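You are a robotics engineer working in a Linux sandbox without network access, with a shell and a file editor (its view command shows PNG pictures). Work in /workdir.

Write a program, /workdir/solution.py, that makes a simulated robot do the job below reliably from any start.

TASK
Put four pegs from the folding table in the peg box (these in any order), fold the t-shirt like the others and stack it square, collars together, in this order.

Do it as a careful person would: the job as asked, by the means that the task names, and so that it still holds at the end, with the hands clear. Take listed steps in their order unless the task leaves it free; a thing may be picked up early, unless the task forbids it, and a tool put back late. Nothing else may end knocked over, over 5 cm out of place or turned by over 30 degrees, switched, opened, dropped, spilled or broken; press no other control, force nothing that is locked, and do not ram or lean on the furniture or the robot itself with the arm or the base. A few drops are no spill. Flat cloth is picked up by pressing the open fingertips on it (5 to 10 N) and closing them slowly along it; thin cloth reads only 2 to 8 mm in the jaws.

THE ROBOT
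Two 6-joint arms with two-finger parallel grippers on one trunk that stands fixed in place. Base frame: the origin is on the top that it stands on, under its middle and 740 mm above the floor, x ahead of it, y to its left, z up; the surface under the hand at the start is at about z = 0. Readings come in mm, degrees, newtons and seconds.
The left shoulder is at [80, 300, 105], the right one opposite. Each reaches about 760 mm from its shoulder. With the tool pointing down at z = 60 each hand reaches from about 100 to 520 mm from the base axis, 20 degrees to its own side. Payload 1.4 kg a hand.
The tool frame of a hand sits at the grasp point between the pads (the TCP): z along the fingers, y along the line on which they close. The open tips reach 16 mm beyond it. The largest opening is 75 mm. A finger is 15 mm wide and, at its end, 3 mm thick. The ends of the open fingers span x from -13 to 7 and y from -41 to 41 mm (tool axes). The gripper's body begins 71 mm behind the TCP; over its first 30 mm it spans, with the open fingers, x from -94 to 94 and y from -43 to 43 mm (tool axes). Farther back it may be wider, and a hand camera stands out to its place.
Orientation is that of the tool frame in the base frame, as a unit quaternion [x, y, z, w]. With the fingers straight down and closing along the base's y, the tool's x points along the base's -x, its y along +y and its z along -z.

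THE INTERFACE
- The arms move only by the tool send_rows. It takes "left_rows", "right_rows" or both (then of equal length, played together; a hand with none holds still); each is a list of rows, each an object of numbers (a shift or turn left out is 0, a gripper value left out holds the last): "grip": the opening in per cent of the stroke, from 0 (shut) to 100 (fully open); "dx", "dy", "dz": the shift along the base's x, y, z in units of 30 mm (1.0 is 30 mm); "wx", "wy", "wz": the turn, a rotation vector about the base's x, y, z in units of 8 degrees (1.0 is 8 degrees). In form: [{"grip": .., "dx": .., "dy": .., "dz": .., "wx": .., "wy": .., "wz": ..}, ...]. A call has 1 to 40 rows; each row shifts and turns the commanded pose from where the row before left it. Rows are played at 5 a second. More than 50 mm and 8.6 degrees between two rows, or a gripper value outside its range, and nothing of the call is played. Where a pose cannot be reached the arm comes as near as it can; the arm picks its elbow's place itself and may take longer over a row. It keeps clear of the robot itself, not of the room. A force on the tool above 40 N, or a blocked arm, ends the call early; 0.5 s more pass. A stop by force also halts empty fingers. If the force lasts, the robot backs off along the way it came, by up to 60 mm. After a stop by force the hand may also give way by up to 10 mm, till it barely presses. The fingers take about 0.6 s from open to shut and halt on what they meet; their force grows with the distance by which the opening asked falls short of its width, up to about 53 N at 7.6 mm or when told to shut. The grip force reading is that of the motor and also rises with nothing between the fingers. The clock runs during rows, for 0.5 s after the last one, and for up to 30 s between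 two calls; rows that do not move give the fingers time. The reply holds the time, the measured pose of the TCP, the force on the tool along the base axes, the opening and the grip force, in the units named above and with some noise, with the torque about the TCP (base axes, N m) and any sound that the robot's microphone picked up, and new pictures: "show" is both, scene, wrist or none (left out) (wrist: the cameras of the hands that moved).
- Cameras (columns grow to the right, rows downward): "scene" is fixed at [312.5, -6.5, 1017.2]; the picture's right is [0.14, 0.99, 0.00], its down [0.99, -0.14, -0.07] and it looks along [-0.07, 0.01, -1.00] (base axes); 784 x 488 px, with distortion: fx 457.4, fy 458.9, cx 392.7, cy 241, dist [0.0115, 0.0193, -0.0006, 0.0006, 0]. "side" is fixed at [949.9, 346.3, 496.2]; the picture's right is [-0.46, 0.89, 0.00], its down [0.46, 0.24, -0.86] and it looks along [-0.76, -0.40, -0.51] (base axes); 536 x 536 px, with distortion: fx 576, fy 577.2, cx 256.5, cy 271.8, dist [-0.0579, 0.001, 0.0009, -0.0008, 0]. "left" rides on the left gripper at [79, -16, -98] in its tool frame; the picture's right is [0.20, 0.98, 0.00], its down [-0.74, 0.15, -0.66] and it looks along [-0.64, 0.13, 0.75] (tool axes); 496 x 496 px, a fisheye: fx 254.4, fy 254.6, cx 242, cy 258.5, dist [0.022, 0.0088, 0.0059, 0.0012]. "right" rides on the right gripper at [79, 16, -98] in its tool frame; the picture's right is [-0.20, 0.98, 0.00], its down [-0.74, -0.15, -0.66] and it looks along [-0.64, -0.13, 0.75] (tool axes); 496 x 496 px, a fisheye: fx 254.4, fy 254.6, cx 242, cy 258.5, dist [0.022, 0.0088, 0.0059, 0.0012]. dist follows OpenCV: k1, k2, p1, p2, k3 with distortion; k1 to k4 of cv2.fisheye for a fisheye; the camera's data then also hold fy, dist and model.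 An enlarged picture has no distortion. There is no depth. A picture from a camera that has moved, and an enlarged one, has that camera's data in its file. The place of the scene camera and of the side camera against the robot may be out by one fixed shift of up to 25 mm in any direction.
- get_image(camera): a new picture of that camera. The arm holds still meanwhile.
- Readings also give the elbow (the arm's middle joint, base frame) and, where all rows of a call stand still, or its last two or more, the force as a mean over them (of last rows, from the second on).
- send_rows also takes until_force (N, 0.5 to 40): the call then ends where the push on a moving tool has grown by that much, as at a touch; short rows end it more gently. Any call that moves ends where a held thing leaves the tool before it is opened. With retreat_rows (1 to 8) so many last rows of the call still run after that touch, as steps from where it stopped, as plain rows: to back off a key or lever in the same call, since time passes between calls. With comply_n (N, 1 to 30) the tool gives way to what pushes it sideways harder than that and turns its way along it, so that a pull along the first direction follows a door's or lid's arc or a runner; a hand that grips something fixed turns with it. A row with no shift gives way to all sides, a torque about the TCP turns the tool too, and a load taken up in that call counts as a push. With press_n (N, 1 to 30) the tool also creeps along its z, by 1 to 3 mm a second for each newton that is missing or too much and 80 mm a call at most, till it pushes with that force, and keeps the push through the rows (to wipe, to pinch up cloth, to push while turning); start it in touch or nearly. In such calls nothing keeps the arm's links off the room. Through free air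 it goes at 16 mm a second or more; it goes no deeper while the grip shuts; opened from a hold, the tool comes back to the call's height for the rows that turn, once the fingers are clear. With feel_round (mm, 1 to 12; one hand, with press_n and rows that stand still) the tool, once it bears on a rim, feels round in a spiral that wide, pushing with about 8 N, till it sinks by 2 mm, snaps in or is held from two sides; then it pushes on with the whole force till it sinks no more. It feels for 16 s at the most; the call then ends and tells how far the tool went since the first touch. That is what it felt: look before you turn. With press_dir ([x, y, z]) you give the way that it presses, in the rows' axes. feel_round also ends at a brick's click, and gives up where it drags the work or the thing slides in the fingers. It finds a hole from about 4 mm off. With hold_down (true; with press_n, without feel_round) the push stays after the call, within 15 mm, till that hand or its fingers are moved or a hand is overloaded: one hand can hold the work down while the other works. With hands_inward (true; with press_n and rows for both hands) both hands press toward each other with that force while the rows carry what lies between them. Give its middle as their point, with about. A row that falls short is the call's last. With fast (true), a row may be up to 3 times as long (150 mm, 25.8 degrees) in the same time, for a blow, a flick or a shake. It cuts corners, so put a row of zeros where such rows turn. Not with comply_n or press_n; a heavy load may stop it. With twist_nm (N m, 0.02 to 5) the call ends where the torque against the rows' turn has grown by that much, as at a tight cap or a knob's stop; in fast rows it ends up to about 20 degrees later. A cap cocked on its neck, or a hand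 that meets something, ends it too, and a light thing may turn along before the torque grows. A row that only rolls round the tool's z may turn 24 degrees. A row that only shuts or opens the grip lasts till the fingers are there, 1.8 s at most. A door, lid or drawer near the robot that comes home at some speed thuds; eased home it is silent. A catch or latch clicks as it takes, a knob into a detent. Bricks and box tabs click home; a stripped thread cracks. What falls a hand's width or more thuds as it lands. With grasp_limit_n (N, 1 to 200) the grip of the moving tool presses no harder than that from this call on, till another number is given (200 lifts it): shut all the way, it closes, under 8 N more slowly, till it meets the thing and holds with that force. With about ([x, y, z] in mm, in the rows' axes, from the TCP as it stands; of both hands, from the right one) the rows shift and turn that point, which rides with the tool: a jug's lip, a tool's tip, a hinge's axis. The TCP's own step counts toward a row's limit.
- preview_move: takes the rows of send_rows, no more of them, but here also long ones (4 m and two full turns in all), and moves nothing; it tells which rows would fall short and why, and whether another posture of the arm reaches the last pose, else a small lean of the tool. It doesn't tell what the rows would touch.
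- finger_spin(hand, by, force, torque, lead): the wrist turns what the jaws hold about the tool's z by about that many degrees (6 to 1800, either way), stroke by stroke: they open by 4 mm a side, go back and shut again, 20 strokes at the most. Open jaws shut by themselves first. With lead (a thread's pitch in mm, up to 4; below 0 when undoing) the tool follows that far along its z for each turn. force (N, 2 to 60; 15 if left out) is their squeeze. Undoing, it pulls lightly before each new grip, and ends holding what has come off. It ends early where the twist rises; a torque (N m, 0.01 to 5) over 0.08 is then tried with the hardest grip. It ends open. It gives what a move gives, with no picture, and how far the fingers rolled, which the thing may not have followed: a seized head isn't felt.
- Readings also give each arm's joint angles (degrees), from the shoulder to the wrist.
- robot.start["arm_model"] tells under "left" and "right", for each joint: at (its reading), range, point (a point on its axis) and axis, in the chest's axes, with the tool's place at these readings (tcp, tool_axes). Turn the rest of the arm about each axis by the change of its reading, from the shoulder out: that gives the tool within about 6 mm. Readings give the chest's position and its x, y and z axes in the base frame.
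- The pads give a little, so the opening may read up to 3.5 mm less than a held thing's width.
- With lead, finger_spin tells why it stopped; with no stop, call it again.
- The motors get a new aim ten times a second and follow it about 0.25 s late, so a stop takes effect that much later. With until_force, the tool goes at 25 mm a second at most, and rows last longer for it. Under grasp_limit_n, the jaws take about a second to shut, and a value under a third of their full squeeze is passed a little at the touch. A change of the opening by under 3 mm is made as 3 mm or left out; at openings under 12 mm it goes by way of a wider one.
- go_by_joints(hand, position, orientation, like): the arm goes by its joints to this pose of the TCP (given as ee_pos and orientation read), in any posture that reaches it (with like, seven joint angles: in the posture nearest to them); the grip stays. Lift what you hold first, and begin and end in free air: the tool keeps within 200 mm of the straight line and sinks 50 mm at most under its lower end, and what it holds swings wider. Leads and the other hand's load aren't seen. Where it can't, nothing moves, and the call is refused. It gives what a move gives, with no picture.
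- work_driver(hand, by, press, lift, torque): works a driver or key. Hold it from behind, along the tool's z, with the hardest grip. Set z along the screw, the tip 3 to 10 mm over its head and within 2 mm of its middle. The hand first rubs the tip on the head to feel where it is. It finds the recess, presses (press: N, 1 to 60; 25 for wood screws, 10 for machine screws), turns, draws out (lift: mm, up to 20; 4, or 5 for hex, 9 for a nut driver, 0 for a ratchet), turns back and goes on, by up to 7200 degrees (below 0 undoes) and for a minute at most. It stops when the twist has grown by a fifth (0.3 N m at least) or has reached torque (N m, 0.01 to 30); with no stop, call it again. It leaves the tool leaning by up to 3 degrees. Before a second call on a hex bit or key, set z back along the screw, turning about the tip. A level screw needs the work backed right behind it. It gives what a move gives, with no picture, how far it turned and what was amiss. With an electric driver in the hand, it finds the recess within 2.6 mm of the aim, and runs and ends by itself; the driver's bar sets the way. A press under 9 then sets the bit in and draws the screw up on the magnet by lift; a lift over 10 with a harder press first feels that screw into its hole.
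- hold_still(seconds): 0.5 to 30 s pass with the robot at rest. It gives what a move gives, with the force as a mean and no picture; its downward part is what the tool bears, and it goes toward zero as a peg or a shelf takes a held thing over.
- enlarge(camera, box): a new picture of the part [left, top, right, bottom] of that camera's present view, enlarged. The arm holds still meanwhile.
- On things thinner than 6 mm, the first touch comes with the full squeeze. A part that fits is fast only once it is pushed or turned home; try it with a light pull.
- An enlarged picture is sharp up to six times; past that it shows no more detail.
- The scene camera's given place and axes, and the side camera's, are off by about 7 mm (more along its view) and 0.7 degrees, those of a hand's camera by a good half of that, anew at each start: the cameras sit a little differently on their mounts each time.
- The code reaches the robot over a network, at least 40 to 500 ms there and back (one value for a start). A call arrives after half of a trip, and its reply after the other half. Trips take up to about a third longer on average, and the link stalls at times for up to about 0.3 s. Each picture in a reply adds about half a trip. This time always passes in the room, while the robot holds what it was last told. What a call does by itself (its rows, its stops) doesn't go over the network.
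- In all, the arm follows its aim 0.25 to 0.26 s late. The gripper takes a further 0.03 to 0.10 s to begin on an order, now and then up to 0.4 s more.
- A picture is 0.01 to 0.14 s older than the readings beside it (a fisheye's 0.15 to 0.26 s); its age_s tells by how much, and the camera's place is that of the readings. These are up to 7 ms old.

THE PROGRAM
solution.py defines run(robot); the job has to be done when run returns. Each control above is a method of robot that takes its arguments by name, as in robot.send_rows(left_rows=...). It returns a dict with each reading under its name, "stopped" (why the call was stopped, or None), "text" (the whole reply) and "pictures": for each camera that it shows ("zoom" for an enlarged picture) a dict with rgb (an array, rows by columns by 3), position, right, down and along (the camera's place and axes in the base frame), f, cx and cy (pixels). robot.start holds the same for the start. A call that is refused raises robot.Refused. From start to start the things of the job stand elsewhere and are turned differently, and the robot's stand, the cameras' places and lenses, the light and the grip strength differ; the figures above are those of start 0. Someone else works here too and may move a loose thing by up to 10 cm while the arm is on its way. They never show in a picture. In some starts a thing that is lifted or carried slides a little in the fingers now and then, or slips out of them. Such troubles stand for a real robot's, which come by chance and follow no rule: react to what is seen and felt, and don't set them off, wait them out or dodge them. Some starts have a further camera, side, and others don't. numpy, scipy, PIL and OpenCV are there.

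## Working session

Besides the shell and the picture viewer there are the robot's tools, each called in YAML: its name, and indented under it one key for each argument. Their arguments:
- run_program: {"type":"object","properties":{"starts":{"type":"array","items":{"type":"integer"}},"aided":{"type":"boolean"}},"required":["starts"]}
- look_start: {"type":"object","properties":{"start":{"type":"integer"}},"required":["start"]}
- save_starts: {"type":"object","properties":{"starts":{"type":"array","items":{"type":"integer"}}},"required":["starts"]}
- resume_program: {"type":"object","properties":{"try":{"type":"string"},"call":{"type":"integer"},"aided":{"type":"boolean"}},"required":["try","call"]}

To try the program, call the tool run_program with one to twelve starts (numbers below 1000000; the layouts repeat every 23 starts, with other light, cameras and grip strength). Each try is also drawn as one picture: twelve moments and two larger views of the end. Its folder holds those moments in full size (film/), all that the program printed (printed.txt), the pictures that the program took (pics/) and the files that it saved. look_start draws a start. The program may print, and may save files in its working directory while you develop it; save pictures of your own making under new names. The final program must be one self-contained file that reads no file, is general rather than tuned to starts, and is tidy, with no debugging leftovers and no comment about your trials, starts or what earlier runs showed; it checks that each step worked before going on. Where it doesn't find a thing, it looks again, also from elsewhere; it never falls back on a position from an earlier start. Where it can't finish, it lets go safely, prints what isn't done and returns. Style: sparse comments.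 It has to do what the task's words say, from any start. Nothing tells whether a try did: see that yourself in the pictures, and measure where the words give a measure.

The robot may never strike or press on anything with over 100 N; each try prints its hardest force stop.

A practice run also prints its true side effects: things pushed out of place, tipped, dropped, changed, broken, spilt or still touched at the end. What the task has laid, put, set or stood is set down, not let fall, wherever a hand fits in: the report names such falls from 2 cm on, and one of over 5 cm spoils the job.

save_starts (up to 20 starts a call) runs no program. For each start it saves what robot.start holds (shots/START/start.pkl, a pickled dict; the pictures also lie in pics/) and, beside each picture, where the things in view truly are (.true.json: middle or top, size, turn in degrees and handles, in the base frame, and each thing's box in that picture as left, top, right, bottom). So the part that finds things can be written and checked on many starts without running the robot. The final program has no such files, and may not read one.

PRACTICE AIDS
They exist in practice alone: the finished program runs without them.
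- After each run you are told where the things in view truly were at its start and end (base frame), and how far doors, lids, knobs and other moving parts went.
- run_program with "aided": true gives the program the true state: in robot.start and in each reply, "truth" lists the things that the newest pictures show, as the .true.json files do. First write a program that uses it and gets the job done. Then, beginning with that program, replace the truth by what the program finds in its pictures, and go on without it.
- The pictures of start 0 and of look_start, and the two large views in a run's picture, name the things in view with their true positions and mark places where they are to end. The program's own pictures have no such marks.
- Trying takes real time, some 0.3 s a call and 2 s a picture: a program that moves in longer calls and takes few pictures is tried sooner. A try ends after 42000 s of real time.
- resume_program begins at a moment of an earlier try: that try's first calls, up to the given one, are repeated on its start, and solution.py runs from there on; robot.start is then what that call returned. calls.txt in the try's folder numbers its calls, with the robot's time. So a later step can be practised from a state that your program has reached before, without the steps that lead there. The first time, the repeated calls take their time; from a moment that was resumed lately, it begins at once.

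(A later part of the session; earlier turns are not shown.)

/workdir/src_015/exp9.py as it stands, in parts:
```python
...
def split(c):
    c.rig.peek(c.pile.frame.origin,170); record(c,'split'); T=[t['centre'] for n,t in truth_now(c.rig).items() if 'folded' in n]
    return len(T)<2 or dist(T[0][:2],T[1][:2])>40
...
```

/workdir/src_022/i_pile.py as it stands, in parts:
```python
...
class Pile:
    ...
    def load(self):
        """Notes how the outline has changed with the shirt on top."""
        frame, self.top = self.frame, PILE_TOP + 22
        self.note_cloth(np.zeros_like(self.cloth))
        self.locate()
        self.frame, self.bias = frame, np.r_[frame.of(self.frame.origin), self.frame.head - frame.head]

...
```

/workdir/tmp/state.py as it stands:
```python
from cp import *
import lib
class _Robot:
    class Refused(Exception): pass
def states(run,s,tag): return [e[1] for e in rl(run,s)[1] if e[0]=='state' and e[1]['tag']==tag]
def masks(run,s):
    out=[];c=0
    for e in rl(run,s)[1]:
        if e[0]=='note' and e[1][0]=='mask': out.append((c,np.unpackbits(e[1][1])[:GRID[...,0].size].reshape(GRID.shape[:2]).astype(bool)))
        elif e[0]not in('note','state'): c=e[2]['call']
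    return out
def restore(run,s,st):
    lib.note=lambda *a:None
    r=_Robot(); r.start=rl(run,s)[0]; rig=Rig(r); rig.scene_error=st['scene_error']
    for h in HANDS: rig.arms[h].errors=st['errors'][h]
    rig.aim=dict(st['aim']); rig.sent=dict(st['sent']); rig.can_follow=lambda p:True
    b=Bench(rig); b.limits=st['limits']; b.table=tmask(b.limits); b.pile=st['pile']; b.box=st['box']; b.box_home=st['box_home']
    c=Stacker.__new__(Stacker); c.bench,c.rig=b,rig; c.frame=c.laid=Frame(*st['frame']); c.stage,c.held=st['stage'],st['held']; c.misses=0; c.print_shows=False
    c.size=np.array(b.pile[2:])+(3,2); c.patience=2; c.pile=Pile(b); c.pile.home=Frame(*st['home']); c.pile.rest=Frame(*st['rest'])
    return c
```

```bash
cd /workdir; cat src/c_view.py src/d_things.py
```

```text
CELL = 2.0
ORIGIN = np.array([-80.0, -660.0])
GRID = np.stack(np.meshgrid(np.arange(ORIGIN[0], 900, CELL), np.arange(ORIGIN[1], 660, CELL), indexing='ij'), -1)


def place_of(cells):
    return ORIGIN + CELL * np.asarray(cells, float)


def cell_of(points):
    return (np.asarray(points, float)[..., :2] - ORIGIN) / CELL


def disc(radius):
    return cv2.getStructuringElement(cv2.MORPH_ELLIPSE, (2 * int(round(radius / CELL)) + 1,) * 2)


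def grown(mask, radius):
    change = cv2.dilate if radius > 0 else cv2.erode
    return change(mask.astype(np.uint8), disc(abs(radius))) > 0


def filled(polygon):
    mask = np.zeros(GRID.shape[:2], np.uint8)
    return cv2.fillPoly(mask, [np.round(cell_of(polygon)[:, ::-1] * 16).astype(np.int32)], 1, shift=4) > 0


def rectangle(centre, yaw, length, width):
    return centre + np.array([[1, 1], [-1, 1], [-1, -1], [1, -1]]) * (length / 2, width / 2) @ [way(yaw), way(yaw + 90)]


def largest(mask, weight=None):
    labels, count = ndimage.label(mask)
    if count == 0:
        return mask
    return labels == 1 + np.argmax(ndimage.sum(mask if weight is None else weight, labels, range(1, count + 1)))


def sample(image, points):
    return ndimage.map_coordinates(image.astype(np.float32), np.moveaxis(cell_of(points), -1, 0), order=1)


def on_table(place, rays):
    return place[:2] - rays[:, :2] * place[2] / rays[:, 2:]


class View:
    """A picture with its camera's pose."""

    def __init__(self, picture, place=None, axes=None, clear=None):
        self.picture = picture
        self.place = np.array(picture['position'], float) if place is None else place
        self.axes = np.stack([picture['right'], picture['down'], picture['along']], 1) if axes is None else axes
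        self.clear = np.ones(picture['rgb'].shape[:2], np.uint8) if clear is None else clear

    def moved(self, change):
        return View(self.picture, self.place + change[:3], rotation(change[3:]) @ self.axes, self.clear)

    def on_arm(self, arm, p, R):
        """The view as it truly lies when the tool reads as (p, R)."""
        q, S = arm.true_pose(p, R)
        place = q + S @ (R.T @ (self.place - p) + arm.errors[9:12])
        return View(self.picture, place, S @ rotation(arm.errors[12:15]) @ R.T @ self.axes, self.clear)

    def hide_gripper(self, p, R, opening):
        cam = self.picture
        v, u = np.indices(self.clear.shape)
        a, b = (u - cam['cx']) / cam['f'], (v - cam['cy']) / cam['f']
        r = np.hypot(a, b) + 1e-6
        angle = r / (1 + cam.get('dist', [0])[0] * r * r)
        rays = np.stack([a / r * np.sin(angle), b / r * np.sin(angle), np.cos(angle)], -1) @ (R.T @ self.axes).T
        eye = R.T @ (self.place - p)
        hidden = r > 1.1
        for x in (14, -16):
            hit = eye + rays * ((x - eye[0]) / np.minimum(rays[..., :1], -1e-3))
            side, z = np.abs(hit[..., 1]) - opening / 2, hit[..., 2]
            hidden |= (z < 24) & (side > -7) & (side < 16 - 0.45 * z) | (z < -45)
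        self.clear = (~hidden).astype(np.uint8)

    def pixels(self, points):
        cam = self.picture
        x, y, z = np.moveaxis((points - self.place) @ self.axes, -1, 0)
        k = cam.get('dist')
        if cam.get('model') == 'fisheye':
            r = np.hypot(x, y) + 1e-9
            t = np.arctan2(r, z)
            gain = t * np.polyval([*k[::-1], 1], t * t) / r
            a, b = x * gain, y * gain
        else:
            a, b = x / np.maximum(z, 1), y / np.maximum(z, 1)
            if k is not None:
                r2 = np.minimum(a * a + b * b, 2)
                gain = np.polyval([k[4], k[1], k[0], 1], r2)
                a, b = (a * gain + 2 * k[2] * a * b + k[3] * (r2 + 2 * a * a),
                        b * gain + 2 * k[3] * a * b + k[2] * (r2 + 2 * b * b))
        return np.stack([cam['f'] * a + cam['cx'], cam.get('fy', cam['f']) * b + cam['cy']], -1)

    def plan(self, z=0.0):
        """The picture laid onto the level z, and where it shows something."""
        uv = self.pixels(np.dstack([GRID, np.full(GRID.shape[:2], z)])).astype(np.float32)
        rgb = cv2.remap(self.picture['rgb'].astype(np.float32), uv, None, cv2.INTER_LINEAR, borderMode=cv2.BORDER_REPLICATE)
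        seen = cv2.remap(self.clear, uv, None, cv2.INTER_NEAREST) > 0
        return rgb + 4, seen & (self.slant() < 2.6)

    def slant(self):
        return np.hypot(*np.moveaxis(GRID - self.place[:2], -1, 0)) / self.place[2]

    def grain(self, slant=9.0):
        """The fine pattern of the bare table top."""
        rgb, seen = self.plan()
        r, g, b = cv2.split(cv2.GaussianBlur(rgb, (0, 0), 1))
        bright, red, blue = (cv2.GaussianBlur(tint, (0, 0), 1.5) for tint in tints(self, 0.0)[:3])
        bare = (g < 2.6 * b) | (yellowness(bright, red, blue) < 0.15) & (np.abs(red) < 0.15)
        wood = grown(seen & bare & (r > 1.1 * g) & (r < 2.3 * g) & (g > 1.03 * b) & (self.slant() < slant), -6)
        level = np.log(rgb.sum(2) + 10)
        fine = cv2.GaussianBlur(level, (0, 0), 0.9) - cv2.GaussianBlur(level, (0, 0), 3)
        scale = 3 * np.median(np.abs(fine[wood])) if wood.any() else 1.0
        return (np.tanh(fine / scale) * wood).astype(np.float32), wood


def slopes(image):
    both = cv2.GaussianBlur(np.dstack([cv2.Sobel(image, -1, 1, 0), cv2.Sobel(image, -1, 0, 1)]), (0, 0), 0.8)
    return (both / (both.std((0, 1)) + 1e-6)).astype(np.float32)


def rough_match(view, reference, known):
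    """The shift, rise and turn of a wrist view that best lays its grain on the reference."""
    grain, wood = view.grain(1.0)
    if (wood & known).sum() < 2000:
        return None
    middle, half, search = np.argwhere(wood & known).mean(0), 75, 36
    target = slopes(cv2.getRectSubPix(reference, (2 * (half + search),) * 2, tuple(middle[::-1])))
    tries = []
    for yaw, scale in itertools.product(np.arange(-7.5, 8, 1.5), np.arange(0.88, 1.13, 0.03)):
        warp = cv2.getRotationMatrix2D(tuple(middle[::-1]), yaw, scale)
        warp[:, 2] += half - 0.5 - middle[::-1]
        score = cv2.matchTemplate(target, slopes(cv2.warpAffine(grain, warp, (2 * half,) * 2)), cv2.TM_CCORR)
        tries.append((score.max(), yaw, scale, *np.unravel_index(score.argmax(), score.shape)))
    _, yaw, scale, i, j = max(tries)
    place = at(place_of(middle + (i - search, j - search)), 0) + scale * rot_z(yaw) @ (view.place - at(place_of(middle), 0))
    return np.r_[place - view.place, 0, 0, yaw]


def patch_matches(view, reference, known, search, slant):
    """Rays of the view, the table points they match, weights across the grain, and the patches tried."""
    grain, wood = view.grain(slant)
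    n, edge = 16, 16 + search
    share = cv2.blur((wood & known).astype(np.float32), (2 * n, 2 * n))
    cells = edge + 12 * np.argwhere(share[edge:-edge:12, edge:-edge:12] > 0.7)
    found = []
    for r, c in cells:
        score = cv2.matchTemplate(reference[r - edge:r + edge, c - edge:c + edge], grain[r - n:r + n, c - n:c + n],
                                  cv2.TM_CCOEFF_NORMED).astype(float)
        i, j = np.unravel_index(score.argmax(), score.shape)
        if score[i, j] < 0.45 or not 0 < min(i, j) <= max(i, j) < 2 * search:
            continue
        s = score[i - 1:i + 2, j - 1:j + 2]
        mixed = (s[0, 2] + s[2, 0] - s[0, 0] - s[2, 2]) / 4
        curve = np.array([[2 * s[1, 1] - s[0, 1] - s[2, 1], mixed], [mixed, 2 * s[1, 1] - s[1, 0] - s[1, 2]]])
        if np.linalg.det(curve) > 1e-6:
            step = np.linalg.solve(curve, [s[2, 1] - s[0, 1], s[1, 2] - s[1, 0]]) / 2
            if np.abs(step).max() < 1.5:
                found.append((at(place_of((r, c)), 0), place_of((r + i - search, c + j - search) + step),
                              np.linalg.cholesky(curve / np.trace(curve)).T))
    if len(found) < 10:
        return None
    points, targets, weights = map(np.array, zip(*found))
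    return (points - view.place) @ view.axes, targets, weights, len(cells)


def mismatch(view, rays, targets, weights):
    return np.einsum('nij,nj->ni', weights, on_table(view.place, rays @ view.axes.T) - targets).ravel()


def fine_match(view, reference, known, change):
    """From a first guess, the change of a wrist view's pose that lays its grain on the reference, and the matches; else None."""
    for search, slant, spread in ((5, 0.8, 2.0), (5, 1.1, 1.5), (4, 1.4, 1.0), (3, 1.6, 0.5)):
        found = None if change is None else patch_matches(view.moved(change), reference, known, search, slant)
        if found is None:
            return None
        change = optimize.least_squares(lambda x: np.r_[mismatch(view.moved(x), *found[:3]), x[:3] / 60, x[3:] / 8],
                                        change, loss='cauchy', f_scale=spread).x
    close = np.abs(mismatch(view.moved(change), *found[:3])).reshape(-1, 2).max(1) < 0.8
    return (change, [part[close] for part in found[:3]]) if close.sum() > max(25, 0.55 * found[3]) else None


def match_grain(view, reference, known):
    return fine_match(view, reference, known, rough_match(view, reference, known))


def anchored(view, reference, known):
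    """A wrist view with its pose corrected by the grain, where enough of that shows."""
    match = fine_match(view, reference, known, np.zeros(6)) or match_grain(view, reference, known)
    return view.moved(match[0]) if match and len(match[1][0]) > 40 else view


def adjust(scene, shots, arms, homes):
    """Fits the arms' errors to (hand, reading, view, matches) shots; returns the misfit left and the scene camera's error."""
    spread = np.r_[[15.0] * 3, [0.6] * 3, np.tile([1.5] * 6 + [0.5] * 3 + [2.5] * 3 + [0.3] * 3 + [25] * 3, 2)]
    usual = np.zeros(42)
    usual[[12, 30]] = 0.8

    def errors(x):
        arms['left'].errors, arms['right'].errors = x[6:24], x[24:]
        true_scene = scene.moved(x[:6])
        for hand, reading, view, (rays, targets, weights) in shots:
            sights = (np.c_[targets, np.zeros(len(targets))] - scene.place) @ scene.axes @ true_scene.axes.T
            yield mismatch(view.on_arm(arms[hand], *reading), rays, on_table(true_scene.place, sights), weights)

    def residuals(x):
        parts = [6 * np.arcsinh(error / 2) / math.sqrt(len(error)) for error in errors(x)]
        parts += [(arms[hand].true_pose(p, R)[0] - p) / 2 for hand, (p, R) in homes.items()]
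        return np.concatenate(parts + [(x - usual) / spread])

    best = optimize.least_squares(residuals, usual, x_scale=spread, max_nfev=30).x
    return sum(np.mean(error ** 2) for error in errors(best)) / max(len(shots), 1), best[:6]


def calibrate(scene, shots, arms, homes):
    """Adjusts the arms, leaving out a shot that is at odds with the others; returns the scene camera's error."""
    if adjust(scene, shots, arms, homes)[0] > 0.5:
        shots = min((shots[:i] + shots[i + 1:] for i in range(len(shots))), key=lambda some: adjust(scene, some, arms, homes)[0])
    return adjust(scene, shots, arms, homes)[1]


TABLE = (704.0, 1004.0)
BOX = (140.0, 100.0, 40.0)
PILE_TOP = 42.0


def tints(view, z, table=None):
    """Brightness, redness and blueness against the table's wood, and where they are known."""
    rgb, seen = view.plan(z)
    if table is not None:
        seen &= table
    r, g, b = cv2.split(np.log(rgb))
    shades = np.stack([g, r - g, b - g])
    wood = seen & (r > g + 0.1) & (g > b) & (np.abs(GRID - (330, 0)) < 330).all(-1)
    level = np.median(shades[:, wood], 1) if wood.sum() > 200 else (4.7, 0.35, -0.4)
    return (*(shades - np.reshape(level, (3, 1, 1))), seen)


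def yellowness(bright, red, blue):
    return 0.2 * np.clip(bright, -1, 0.6) - red - 0.4 * np.maximum(blue, -1)


def find_table(views):
    """The table top as [[x0, y0], [x1, y1]]: where wood ends along its edges, with the robot standing on it."""
    wood, seen = np.zeros((2, *GRID.shape[:2]), bool)
    for view in views:
        _, red, blue, shown = tints(view, 0.0)
        red, blue = (cv2.GaussianBlur(c, (0, 0), 1.5) for c in (red, blue))
        shown &= ~seen & (view.slant() < 1.6)
        wood |= shown & np.where(blue < -0.3, (red > 0.02) & (red < 0.3), (np.abs(red + 0.25 * blue) < 0.07) & (blue < 0.4))
        seen |= shown
    pad, band = 200, 20
    sums = cv2.integral(np.pad(np.where(seen, wood - 0.5, 0), pad))

    def total(low, high):
        return sums[high[0], high[1]] - sums[low[0], high[1]] - sums[high[0], low[1]] + sums[low[0], low[1]]

    fits = []
    for size in np.array([TABLE, TABLE[::-1]]):
        corners = np.stack(np.meshgrid(np.arange(-200, -30, CELL), np.arange(340 - size[1], -339, CELL)), -1).reshape(-1, 2)
        low, high = (pad + np.round(cell_of(c)).astype(int).T for c in (corners, corners + size))
        scores = 2 * total(low, high) - total(low + band, high - band) - total(low - band, high + band)
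        fits.append((scores.max(), corners[scores.argmax()] + [(0, 0), size]))
    return max(fits, key=lambda fit: fit[0])[1]


def find_box(view, table, guess=None):
    """Centre and yaw of the green box, from its outline."""
    bright, red, blue, seen = tints(view, BOX[2] / 2, grown(table, 30))
    rgb = view.plan(BOX[2] / 2)[0]
    green = seen & (red < -0.3) & (rgb[..., 1] > 1.14 * rgb[..., 2]) & (rgb[..., 1] > 0.97 * rgb[..., 0])
    green = grown(grown(green, -2), 2)
    green &= largest(grown(green, 16), green)
    if green.sum() < 700:
        return None
    cells = np.argwhere(green)
    hull = cv2.convexHull(place_of(cells).astype(np.float32))[:, 0]
    gain = np.where(filled(hull), 1.0, -1.0 * seen).astype(np.float32)
    rows = np.cumsum(gain, 1)

    def loss(x):
        corners = rectangle(x[:2], x[2], *BOX[:2]) - view.place[:2]
        scales = (view.place[2] - BOX[2] / 2) / (view.place[2] - np.array([0, BOX[2]]))
        outline = cv2.convexHull((view.place[:2] + np.vstack([corners * s for s in scales])).astype(np.float32), clockwise=True)[:, 0]
        ring = np.linspace(outline, np.roll(outline, -1, 0), 41).transpose(1, 0, 2)
        return float((sample(rows, (ring[:, 1:] + ring[:, :-1]) / 2 - (0, CELL / 2)) * np.diff(ring[..., 0])).sum()) * -1

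    centre, _, yaw = cv2.minAreaRect(hull)
    starts = [np.r_[centre, yaw + turn] for turn in (0, 45, 90, 135)] + ([np.r_[guess[0], guess[1]]] if guess else [])
    fits = [optimize.minimize(loss, x, method='Nelder-Mead', options=dict(
        initial_simplex=np.vstack([x, x + 10 * np.eye(3)]), xatol=0.3, fatol=5)) for x in starts]
    best = min(fits, key=lambda fit: fit.fun).x
    return best[:2], best[2] if guess is None else guess[1] + wrap(best[2] - guess[1], 180)


def find_pegs(view, table):
    """(centre, yaw) of the pale bars of a peg's size."""
    bright, red, blue, seen = tints(view, 13.0, table)
    smooth = cv2.GaussianBlur(bright, (0, 0), 0.7)
    ground = cv2.medianBlur(np.clip(128 + 80 * smooth, 0, 255).astype(np.uint8), 31)
    contrast = np.where(seen & (np.abs(red + 0.05) < 0.3) & (blue < 0.75), smooth - (ground - 128.0) / 80, 0)
    labels, count = ndimage.label(grown(grown(contrast > 0.14, 4), -4))
    bare = (np.abs(red - 0.02) < 0.18) & (np.abs(blue + 0.2) < 0.8) & (np.abs(bright + 0.2) < 0.9)
    pegs = []
    for index, window in enumerate(ndimage.find_objects(labels), 1):
        blob = labels[window] == index
        if not 80 < blob.sum() < 900:
            continue
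        peak = np.percentile(contrast[window][blob], 85)
        points = GRID[window][blob & (contrast[window] > 0.5 * peak)]
        if peak < 0.22 or len(points) < 50 or np.median(red[window][blob]) < -0.24:
            continue
        axis = np.linalg.eigh(np.cov(points.T))[1][:, 1]
        frame = np.array([axis, (-axis[1], axis[0])])
        low, high = np.percentile(points @ frame.T, (0.5, 99.5), axis=0)
        centre = (low + high) / 2 @ frame
        ring = filled(rectangle(centre, heading(axis), 130, 70)) & ~filled(rectangle(centre, heading(axis), 100, 40)) & seen
        if 62 < (high - low)[0] < 98 and 7 < (high - low)[1] < 26 and bare[ring].sum() > 0.45 * ring.sum():
            pegs.append((centre, heading(axis)))
    return pegs


def measure_packet(mask):
    """Centre, yaw, length and width of a folded shirt's outline."""
    points = GRID[mask]
    _, (a, b), yaw = cv2.minAreaRect(points.astype(np.float32))
    yaw += 0 if a > b else 90
    for _ in range(3):
        along, across = points @ way(yaw), points @ way(yaw + 90)
        stations = along.min() + np.ptp(along) * np.linspace(0.2, 0.8, 9)
        middles = [(c.max() + c.min()) / 2 for c in (across[np.abs(along - s) < 7] for s in stations)]
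        yaw += math.degrees(np.polyfit(stations, middles, 1)[0])
    frame = np.array([way(yaw), way(yaw + 90)])
    low, high = np.percentile(points @ frame.T, (0.03, 99.97), axis=0)
    return (low + high) / 2 @ frame, yaw, *(high - low + CELL)


def pile_mask(view, table):
    bright, red, blue, seen = tints(view, PILE_TOP - 8)
    rgb = view.plan(PILE_TOP - 8)[0]
    r, g, b = cv2.split(rgb)
    warm = seen & (g > 1.15 * b) & ((r > 1.03 * g) & (red > -0.36) | (r > 250))
    yellow = np.where(warm, yellowness(bright, red, blue), 0).astype(np.float32)
    broad = cv2.GaussianBlur(yellow * table, (0, 0), 14)
    mask = (cv2.GaussianBlur(yellow, (0, 0), 0.8) > max(0.1, 0.5 * broad.max())) & grown(table, 40)
    core = np.maximum(broad - 0.6 * broad.max(), 0)
    shades = cv2.GaussianBlur(np.dstack([red, np.maximum(blue, -0.8), bright]), (0, 0), 0.8)
    for refine in (True, True, False):
        mask = largest(grown(grown(ndimage.binary_fill_holes(grown(grown(mask, 4), -4)), -6), 6), core)
        if not refine or mask.sum() < 1500:
            break
        hull = filled(cv2.convexHull(GRID[mask].astype(np.float32))[:, 0])
        inside, outside = shades[grown(hull, -6) & warm], shades[grown(hull, 50) & ~grown(hull, 20) & warm & table]
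        if min(len(inside), len(outside)) > 200:
            levels = np.median(inside, 0), np.median(outside, 0)
            axis = np.linalg.solve(np.cov(inside.T) + np.cov(outside.T) + np.diag([1e-4, 1e-3, 0.03]), levels[0] - levels[1])
            mask = warm & grown(hull, 35) & ((shades - sum(levels) / 2) @ axis > 0)
    return mask, bright, seen


def find_pile(view, table):
    """Centre, heading of the collar end, length and width of the pile's top shirt; None if it is cut off."""
    mask, bright, seen = pile_mask(view, table)
    if mask.sum() < 5000 or (grown(mask, 6) & ~seen).sum() > 60:
        return None
    centre, yaw, length, width = measure_packet(mask)
    notch = filled(cv2.convexHull(GRID[mask].astype(np.float32))[:, 0]) & ~mask
    relief = np.abs(cv2.GaussianBlur(bright, (0, 0), 1.5) - cv2.GaussianBlur(bright, (0, 0), 5)) * grown(mask, -22)
    ends = [filled(rectangle(centre + s * way(yaw) * (length / 2 - 45), yaw, 90, 110)) for s in (1, -1)]
    votes = sum((cue[ends[0]].sum() - cue[ends[1]].sum()) / (cue[ends[0] | ends[1]].sum() + floor) for cue, floor in ((notch, 60), (relief, 1)))
    return centre, yaw + (0 if votes > 0 else 180), length, width
```

```bash
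cd /workdir; grep -h "approached as far" runs/02[12]_start*/log.txt | sed 's/.*hand out of reach/OOR/' | cut -c1-200 | awk 'NR%3==0' | head -20; python3 - <<'E'
import pickle
s,L=pickle.load(open('/workdir/runs/022_start141/log.pkl','rb'))
n=0
for e in L:
    if e[0]=='send_rows' and 'approached' in e[2]['text']:
        n+=1
        if n in(1,5): print([l for l in e[2]['text'].split('\n') if 'approached' in l])
print([k for k in e[2].keys()] if isinstance(e[2],dict) else None)
E
```

```text
OOR, approached as far as the arm can: row 5 (row 5: the arm would meet the robot's body; short by 9.0 mm and 0.0 degrees) the right forearm leant on something, up to 32 N hardest press of base, trunk
OOR, approached as far as the arm can: row 1 (row 1: the arm would meet the robot's body; short by 6.0 mm and 0.0 degrees)
OOR, approached as far as the arm can: row 1 (row 1: the arm would meet the robot's body; short by 10.0 mm and 0.0 degrees)
OOR, approached as far as the arm can: row 4 (row 4: the arm would meet the robot's body; short by 8.0 mm and 0.0 degrees)
OOR, approached as far as the arm can: row 5 (row 5: the arm would meet the robot's body; short by 3.0 mm and 0.0 degrees)
OOR, approached as far as the arm can: row 1 (row 1: the arm would meet the other arm; short by 51.0 mm and 0.0 degrees)
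OOR, approached as far as the arm can: row 1 (row 1: the arm would meet the other arm; short by 5.0 mm and 0.0 degrees)
OOR, approached as far as the arm can: row 1 (row 1: the arm would meet the other arm; short by 51.0 mm and 0.0 degrees)
OOR, approached as far as the arm can: row 1 (row 1: the arm would meet the other arm; short by 50.0 mm and 0.0 degrees)
OOR, approached as far as the arm can: row 1 (row 1: the arm would meet the other arm; short by 51.0 mm and 0.0 degrees)
OOR, approached as far as the arm can: row 1 (row 1: the arm would meet the other arm; short by 47.0 mm and 0.0 degrees)
OOR, approached as far as the arm can: row 2 (row 2: the arm would meet the other arm; short by 30.0 mm and 0.0 degrees)
OOR, approached as far as the arm can: row 1 (row 1: the arm would meet the other arm; short by 48.0 mm and 0.0 degrees)
OOR, approached as far as the arm can: row 1 (row 1: the arm would meet the other arm; short by 50.0 mm and 0.0 degrees)
OOR, approached as far as the arm can: row 1 (row 1: the arm would meet the other arm; short by 46.0 mm and 0.0 degrees)
OOR, approached as far as the arm can: row 1 (row 1: the arm would meet the other arm; short by 49.0 mm and 0.0 degrees)
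OOR, approached as far as the arm can: row 2 (row 2: the arm would meet the other arm; short by 28.0 mm and 0.0 degrees)
OOR, approached as far as the arm can: row 1 (row 1: the arm would meet the other arm; short by 47.0 mm and 0.0 degrees)
OOR, approached as far as the arm can: row 1 (row 1: the arm would meet the other arm; short by 46.0 mm and 0.0 degrees)
OOR, approached as far as the arm can: row 1 (row 1: the arm would meet the other arm; short by 44.0 mm and 0.0 degrees)
["right hand out of reach, approached as far as the arm can: row 4 (row 4: the arm would meet the robot's body; short by 8.0 mm and 0.0 degrees)"]
['right hand out of reach, approached as far as the arm can: row 1 (row 1: the arm would meet the other arm; short by 51.0 mm and 0.0 degrees)']
[]
```

```bash
cd /workdir; grep -h -B1 "approached as far" runs/022_start141/log.txt runs/022_start139/log.txt | cut -c1-260 | grep -v '^--' | sed -n '1,12p'; grep -A3 -B3 "approached as far" runs/022_start139/log.txt | cut -c1-200 | head -24
```

```text
  #71 t=194.4 +6s send_rows 2 r[43, -127, 42] w38.1 F[1, 0, 2]
  #72 t=196.2 +4s send_rows 5 r[44, -126, 17] w38.1 F[1, 0, 4] right hand out of reach, approached as far as the arm can: row 4 (row 4: the arm would meet the robot's body; short by 8.0 mm and 0.0 degrees)
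  #227 t=None +2s preview_move   every row is in reach
  #228 t=586.4 +8s send_rows 18 l[431, -37, 146] w26.4 F[-2, 2, -1] r[171, 40, 96] w26.0 F[-1, 0, -1] left hand out of reach, approached as far as the arm can: row 2 (row 2: the arm would meet the other arm; short by 23.0 mm and 1.0 degrees) right hand out of 
  #244 t=None +3s preview_move   left hand would fall short: row 2 (row 2: the arm would meet the other arm; short by 221.0 mm and 1.0 degrees; another posture of the arm reaches the last pose) right hand would fall short: row 1, 2 (row 1: the arm would meet t
  #245 t=596.1 +7s send_rows 17 l[431, -37, 146] w26.4 F[4, -4, 4] r[171, 40, 96] w26.0 F[0, 1, -1] right hand out of reach, approached as far as the arm can: row 1 (row 1: the arm would meet the other arm; short by 51.0 mm and 0.0 degrees)
  #261 t=None +3s preview_move   left hand would fall short: row 2 (row 2: the arm would meet the other arm; short by 220.0 mm and 1.0 degrees; another posture of the arm reaches the last pose) right hand would fall short: row 1, 2 (row 1: the arm would meet t
  #262 t=605.3 +5s send_rows 17 l[430, -36, 145] w26.4 F[1, -2, 1] r[171, 40, 96] w26.0 F[0, 0, 0] left hand out of reach, approached as far as the arm can: row 1 (row 1: the arm would meet the other arm; short by 4.0 mm and 0.0 degrees) right hand out of reac
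  #278 t=None +4s preview_move   left hand would fall short: row 7 (row 7: the arm would meet the other arm; short by 4.0 mm and 0.0 degrees; another posture of the arm reaches the last pose) right hand would fall short: row 1, 2, 3, 4, 5, 6, 7, 8, 9, 10, 11, 
  #279 t=614.3 +6s send_rows 17 l[430, -36, 145] w26.4 F[-1, 1, -1] r[171, 39, 96] w26.0 F[-1, 0, -1] right hand out of reach, approached as far as the arm can: row 1 (row 1: the arm would meet the other arm; short by 51.0 mm and 0.0 degrees)
  #295 t=None +5s preview_move   left hand would fall short: row 7 (row 7: the arm would meet the other arm; short by 5.0 mm and 0.0 degrees; another posture of the arm reaches the last pose) right hand would fall short: row 1, 2, 3, 4, 5, 6, 7, 8, 9, 10, 11, 
  #296 t=623.7 +6s send_rows 15 l[430, -36, 145] w26.4 F[0, -1, 0] r[172, 40, 96] w26.0 F[0, 0, -1] left hand out of reach, approached as far as the arm can: row 1 (row 1: the arm would meet the other arm; short by 5.0 mm and 0.0 degrees)
pinch {'left': [457.6, 213.9, 16.9, 2.3, -12.0, -0.5], 'right': [154.2, 136.3, 16.0, 182.3, 0.0, -0.0]}
  #156 t=None +1s preview_move   every row is in reach
  #157 t=387.9 +11s send_rows 18 l[459, 215, 65] w34.8 F[-12, 2, -4] r[156, 135, 64] w34.8 F[0, 2, 2]
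  #158 t=389.5 +22s send_rows 5 l[462, 215, 16] w34.8 F[11, 0, 8] r[154, 137, 20] w34.8 F[0, 5, 8] right hand out of reach, approached as far as the arm can: row 5 (row 5: the arm would meet the robot
  #159 t=391.2 +39s send_rows 4 l[459, 216, 57] w24.7 F[5, 0, 1] r[155, 133, 58] w25.7 F[0, 0, -1]
spoilt a pinch came up empty
  #160 t=None +4s preview_move   every row is in reach
--
pinch {'left': [454.2, 213.6, 16.9, 2.1, -12.0, -0.4], 'right': [154.4, 134.2, 16.0, 182.1, 0.0, -0.0]}
  #164 t=None +1s preview_move   every row is in reach
  #165 t=404.6 +10s send_rows 18 l[455, 216, 70] w34.8 F[-9, 2, -4] r[154, 137, 70] w34.8 F[-1, -3, -1]
  #166 t=406.2 +18s send_rows 5 l[454, 216, 18] w34.8 F[5, -1, 2] r[155, 136, 21] w34.8 F[0, 3, 9] right hand out of reach, approached as far as the arm can: row 5 (row 5: the arm would meet the robot
  #167 t=407.8 +36s send_rows 4 l[454, 215, 60] w24.7 F[2, 0, -2] r[156, 134, 55] w24.7 F[0, -3, -2]
spoilt a pinch came up empty
  #168 t=None +4s preview_move   every row is in reach
```

```bash
cd /workdir; cat > tmp/short.py <<'E'
import pickle,re,glob,numpy as np
for f in sorted(glob.glob('runs/02[12]_start*/log.pkl')):
    s,L=pickle.load(open(f,'rb'))
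    S=[e for e in L if e[0]=='send_rows']
    for i,e in enumerate(S):
        m=re.findall(r"(left|right) hand out of reach, approached as far as the arm can: row (\d+) \(row \d+: ([^;]*); short by ([\d.]+)",e[2]['text'])
        if not m or 'other' in m[0][2] or i+2>=len(S): continue
        k=int(m[0][1])
        for h in('left','right'):
            if h+'_rows' not in e[1]: continue
            def d(e,n=None): return np.sum([[r.get(a,0)*30 for a in('dx','dy','dz')] for r in e[1].get(h+'_rows',[{}])[:n]],0)
            p0=np.array(S[i-1][2][h+'_ee_pos'])
            out=[]
            c=p0+d(e,k); out.append(np.round(np.array(e[2][h+'_ee_pos'])-c))
            for j in(1,2):
                c=c+d(S[i+j]); out.append((np.round(np.array(S[i+j][2][h+'_ee_pos'])-c).tolist(),'X' if 'approached' in S[i+j][2]['text'] else ''))
            print(f[5:17],e[2]['call'],h,'SHORT' if h==m[0][0] else 'fine ',k,len(e[1][h+'_rows']),m[0][3],np.round(d(e,k)-d(e,k-1)),*out)
E
python3 tmp/short.py
```

```text
021_start120 74 right SHORT 4 5 8.0 [-0. -0. -8.] [ 1.  1. 10.] ([0.0, 2.0, 7.0], '') ([3.0, 0.0, 11.0], '')
021_start120 321 right SHORT 2 5 6.0 [  0.  -0. -10.] [  1. -13.  12.] ([-1.0, -38.0, 14.0], '') ([-3.0, -1.0, 31.0], 'X')
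021_start120 323 right SHORT 5 6 9.0 [  0.  -0. -10.] [-3. 37. 17.] ([0.0, 40.0, 7.0], '') ([2.0, 37.0, 1.0], '')
021_start124 182 left SHORT 2 6 6.0 [-8.  1.  0.] [ 9. -0. -1.] ([8.0, -0.0, -2.0], '') ([6.0, 3.0, -5.0], '')
021_start124 182 right fine  2 6 6.0 [-8.  1. -0.] [ 1. -1. -2.] ([-0.0, 0.0, -2.0], '') ([-0.0, 0.0, -2.0], '')
021_start125 37 left SHORT 4 5 7.0 [ 0. -0. -9.] [-2.  0.  6.] ([-0.0, 6.0, 5.0], 'X') ([-0.0, 6.0, 5.0], '')
021_start125 38 left SHORT 1 1 6.0 [-2. -6.  1.] [ 2.  6. -1.] ([2.0, 5.0, -1.0], '') ([1.0, 4.0, -6.0], '')
021_start127 335 right SHORT 3 6 5.0 [ -0.  -0. -11.] [ 1. -4.  5.] ([-1.0, -3.0, 3.0], '') ([-1.0, 7.0, 35.0], 'X')
021_start127 337 right SHORT 1 5 10.0 [  0. -10.   0.] [-0. 10. -0.] ([-2.0, 21.0, -2.0], 'X') ([-3.0, 23.0, 14.0], '')
021_start127 338 right SHORT 1 1 12.0 [  2. -11.   2.] [-2. 11. -2.] ([-3.0, 13.0, 14.0], '') ([-2.0, 8.0, -2.0], '')
021_start132 37 right SHORT 4 5 3.0 [ 0.  0. -9.] [-1. -2.  6.] ([-3.0, 1.0, 5.0], '') ([-1.0, 2.0, 5.0], '')
021_start134 94 left SHORT 4 5 8.0 [ 0. -0. -8.] [ 1.  1. 16.] ([0.0, 3.0, 16.0], '') ([-0.0, 2.0, 16.0], '')
022_start138 97 right SHORT 4 5 7.0 [ 0.  0. -8.] [-1. -1.  6.] ([-2.0, -2.0, 4.0], '') ([-2.0, -2.0, 4.0], '')
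022_start139 158 left fine  5 5 10.0 [  0.  -0. -12.] [ 2.  1. 18.] ([-0.0, 1.0, 3.0], '') ([2.0, 1.0, 1.0], '')
022_start139 158 right SHORT 5 5 10.0 [  0.   0. -12.] [-2.  1. 24.] ([-1.0, -2.0, 6.0], '') ([-4.0, -1.0, 13.0], '')
022_start139 166 left fine  5 5 3.0 [  0.  -0. -12.] [-1. -1. 15.] ([-1.0, -2.0, 2.0], '') ([-1.0, -3.0, 3.0], '')
022_start139 166 right SHORT 5 5 3.0 [  0.   0. -12.] [ 1. -1. 18.] ([2.0, -2.0, -3.0], '') ([3.0, -5.0, 0.0], '')
022_start141 72 right SHORT 4 5 8.0 [-0.  0. -9.] [1. 2. 9.] ([0.0, 3.0, 8.0], '') ([-1.0, 5.0, 8.0], '')
022_start146 161 left SHORT 19 20 4.0 [ -3.   0. -14.] [-12.   3. -11.] ([-12.0, 3.0, -11.0], '') ([-12.0, 3.0, -12.0], '')
022_start146 161 right fine  19 20 4.0 [ -3.  -0. -15.] [-13.   2. -16.] ([-15.0, -4.0, -23.0], '') ([-15.0, -2.0, -21.0], '')
022_start151 353 right SHORT 5 6 8.0 [  0.   0. -11.] [-2.  3. 15.] ([-1.0, -0.0, 5.0], '') ([-1.0, 10.0, 37.0], 'X')
022_start151 355 right SHORT 1 5 9.0 [  0. -10.   0.] [-0. 10.  0.] ([1.0, 11.0, 0.0], '') ([-2.0, 8.0, 6.0], '')
022_start151 367 right SHORT 5 6 10.0 [ -0.   0. -11.] [-2.  3. 12.] ([-1.0, -1.0, 3.0], '') ([-1.0, 8.0, 38.0], 'X')
022_start151 369 right SHORT 1 5 4.0 [ -0. -10.   0.] [-0.  9.  3.] ([0.0, 13.0, -1.0], 'X') ([1.0, 7.0, 1.0], '')
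022_start151 370 right SHORT 1 1 4.0 [-1. -5.  5.] [ 0.  4. -4.] ([2.0, -1.0, -2.0], '') ([2.0, 1.0, -2.0], '')
022_start152 391 right SHORT 4 5 5.0 [  0.   0. -11.] [-3. 14. 20.] ([-8.0, 26.0, 7.0], 'X') ([-11.0, 16.0, 21.0], '')
022_start152 392 right SHORT 1 1 16.0 [  6. -12.  14.] [ -6.  12. -13.] ([-8.0, 2.0, 1.0], '') ([-6.0, 2.0, -25.0], '')
022_start159 88 right SHORT 1 5 3.0 [-0.  0. -8.] [ 0. -1.  3.] ([1.0, -1.0, 1.0], '') ([0.0, -0.0, 3.0], '')
022_start159 106 right SHORT 4 5 7.0 [-0.  0. -8.] [ 0. -1.  9.] ([0.0, -2.0, 8.0], '') ([-0.0, -1.0, 8.0], '')
```

```bash
cd /workdir; cat tmp/v23d.py; python3 tmp/v23d.py 2>&1 | tail -30; for d in runs/02[12]_start*; do echo -n "$d: "; grep -E '^(wall|slide)|send_rows' $d/log.txt | grep -B1 '^wall' | grep -oE '[lr]\[[-0-9, ]*\]' | tr '\n' ' '; echo; done | cut -c6-
```

```text
from state import *
import glob,re,lib
lib.note=lambda *a:None
def notch(mask,P):
    hull=filled(cv2.convexHull(outline(mask).astype(np.float32))[:,0].astype(float)); rim=outline(mask); s,u=P.frame.of(rim).T
    return sample(depth_in(hull),rim[s>-P.size[0]/2+45]).max()
for f in sorted(glob.glob('runs/0[12][189012]_*/log.pkl')):
    run,s=re.findall(r'(\d+)_start(\d+)',f)[0]; s=int(s)
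    if int(run)<18: continue
    try: M=masks(run,s)
    except Exception as e: continue
    out=[]
    for tag in('packet','stacked'):
        for st in states(run,s,tag):
            ms=[m for c,m in M if c<=st['call']]
            pk=[e[1] for e in rl(run,s)[1] if e[0]=='note' and e[1][0]=='packet']
            if not ms: continue
            m=ms[-1]; P=Packet(m,st['frame'][1] if tag=='packet' else 5); sx,u=P.frame.of(outline(m)).T; near=sx>sx.max()-40
            out.append(f"{tag[0]} {P.size.round().astype(int).tolist()} b{P.bulge:.0f} f{P.fill:.2f} n{notch(m,P):.0f} out{max(u.max()-u[near].max(),u[near].min()-u.min()):.0f}")
    if out: print(run,s,' | '.join(out))
019 100 p [229, 191] b7 f0.95 n5 out7 | s [203, 188] b10 f0.95 n8 out13
019 105 p [233, 199] b5 f0.92 n7 out4 | s [214, 200] b4 f0.94 n7 out10
019 106 p [232, 196] b4 f0.94 n5 out1
019 110 p [228, 196] b7 f0.95 n3 out2 | s [223, 206] b8 f0.94 n7 out15
019 112 p [223, 198] b4 f0.93 n5 out0 | s [234, 196] b5 f0.94 n7 out6
019 113 p [224, 211] b5 f0.93 n9 out2 | s [231, 211] b2 f0.93 n7 out7
019 92 p [246, 196] b5 f0.90 n15 out5 | s [243, 196] b7 f0.94 n5 out8
019 93 p [248, 202] b9 f0.92 n7 out2 | s [211, 204] b10 f0.94 n12 out8
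019 95 p [228, 187] b6 f0.96 n5 out4 | s [222, 194] b7 f0.93 n7 out14
019 96 p [224, 180] b2 f0.94 n5 out0 | s [214, 177] b5 f0.94 n8 out9
019 98 p [202, 177] b4 f0.92 n5 out0
019 99 p [233, 183] b5 f0.95 n7 out2 | s [219, 186] b6 f0.96 n5 out11
021 117 p [228, 201] b2 f0.93 n7 out3 | s [231, 206] b8 f0.90 n7 out18
021 124 p [226, 205] b4 f0.91 n7 out6 | s [228, 213] b4 f0.91 n6 out16
021 125 p [217, 183] b6 f0.93 n5 out0 | s [221, 197] b14 f0.87 n58 out26
021 127 p [235, 182] b7 f0.91 n7 out2 | s [235, 199] b4 f0.92 n5 out15
021 130 p [228, 185] b5 f0.95 n3 out1 | s [225, 193] b5 f0.93 n7 out17
021 131 p [196, 176] b9 f0.97 n5 out2 | s [224, 187] b2 f0.93 n7 out10
021 132 p [230, 200] b6 f0.93 n5 out3 | s [228, 208] b5 f0.90 n7 out11
021 134 p [213, 191] b4 f0.95 n7 out1 | s [217, 199] b4 f0.91 n23 out22
021 135 p [235, 194] b7 f0.95 n3 out3 | s [196, 218] b7 f0.91 n13 out15
021 137 p [229, 180] b7 f0.93 n6 out2 | s [222, 186] b6 f0.92 n5 out12
022 139 p [234, 179] b6 f0.95 n5 out0 | s [237, 183] b3 f0.94 n7 out8
022 142 p [203, 166] b-1 f0.93 n3 out3 | s [220, 164] b4 f0.96 n5 out7
022 144 p [226, 183] b6 f0.90 n17 out24
022 145 p [230, 169] b4 f0.91 n3 out5 | s [245, 174] b4 f0.94 n5 out14
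022 149 p [225, 167] b5 f0.93 n5 out1 | s [215, 170] b10 f0.94 n9 out17
022 151 p [202, 168] b2 f0.94 n5 out1 | s [218, 173] b5 f0.94 n7 out7
022 152 p [233, 195] b4 f0.90 n7 out7 | s [234, 201] b2 f0.90 n7 out17
022 156 p [250, 178] b5 f0.95 n3 out3 | s [264, 189] b4 f0.94 n5 out16
021_start117: r[217, -172, 46] r[96, -123, 45] 
021_start120: r[482, -122, 43] r[345, -148, 42] r[28, -85, 59] r[30, -91, 73] r[27, -77, 61] r[101, -116, 26] r[218, -114, 28] 
021_start124: r[462, -97, 51] r[453, -102, 40] r[38, -153, 56] r[38, -161, 44] 
021_start125: l[280, 220, 40] l[97, 113, 41] 
021_start126: r[279, -88, 47] r[95, -124, 48] 
021_start127: r[464, -114, 49] r[109, -112, 42] r[29, -169, 70] r[29, -169, 70] r[30, -159, 56] r[32, -78, 59] r[31, -67, 43] 
021_start130: r[311, -289, 41] r[101, -123, 42] 
021_start131: r[514, -154, 44] r[100, -121, 42] 
021_start132: r[314, -261, 45] r[98, -121, 44] 
021_start134: l[208, 140, 40] l[96, 124, 43] 
021_start135: r[447, -155, 46] r[95, -124, 43] 
021_start137: l[376, 175, 41] l[77, 129, 42] 
022_start138: r[376, -262, 41] r[99, -126, 44] 
022_start139: r[467, -260, 45] r[94, -104, 56] r[104, -104, 43] 
022_start141: r[493, -342, 50] r[484, -343, 34] 
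022_start142: r[276, -48, 42] l[97, 124, 42] 
022_start144: r[391, -252, 43] r[67, -126, 47] 
022_start145: r[389, -238, 44] r[97, -122, 46] 
022_start146: l[240, 66, 42] l[96, 122, 44] 
022_start149: r[275, -85, 42] r[98, -125, 42] 
022_start151: r[498, -435, 50] r[504, -437, 46] r[94, -96, 46] r[29, -165, 56] r[31, -173, 63] r[30, -162, 46] r[31, -170, 58] r[32, -175, 67] r[32, -165, 42] r[31, -82, 42] 
022_start152: r[475, -123, 49] r[466, -127, 41] r[103, -106, 47] r[28, -167, 57] r[25, -168, 57] r[29, -170, 55] r[103, -139, 28] r[260, -168, 29] 
022_start156: r[466, -233, 43] r[97, -123, 42] 
022_start159: r[491, -323, 50] r[496, -332, 39] r[102, -106, 45] 
```

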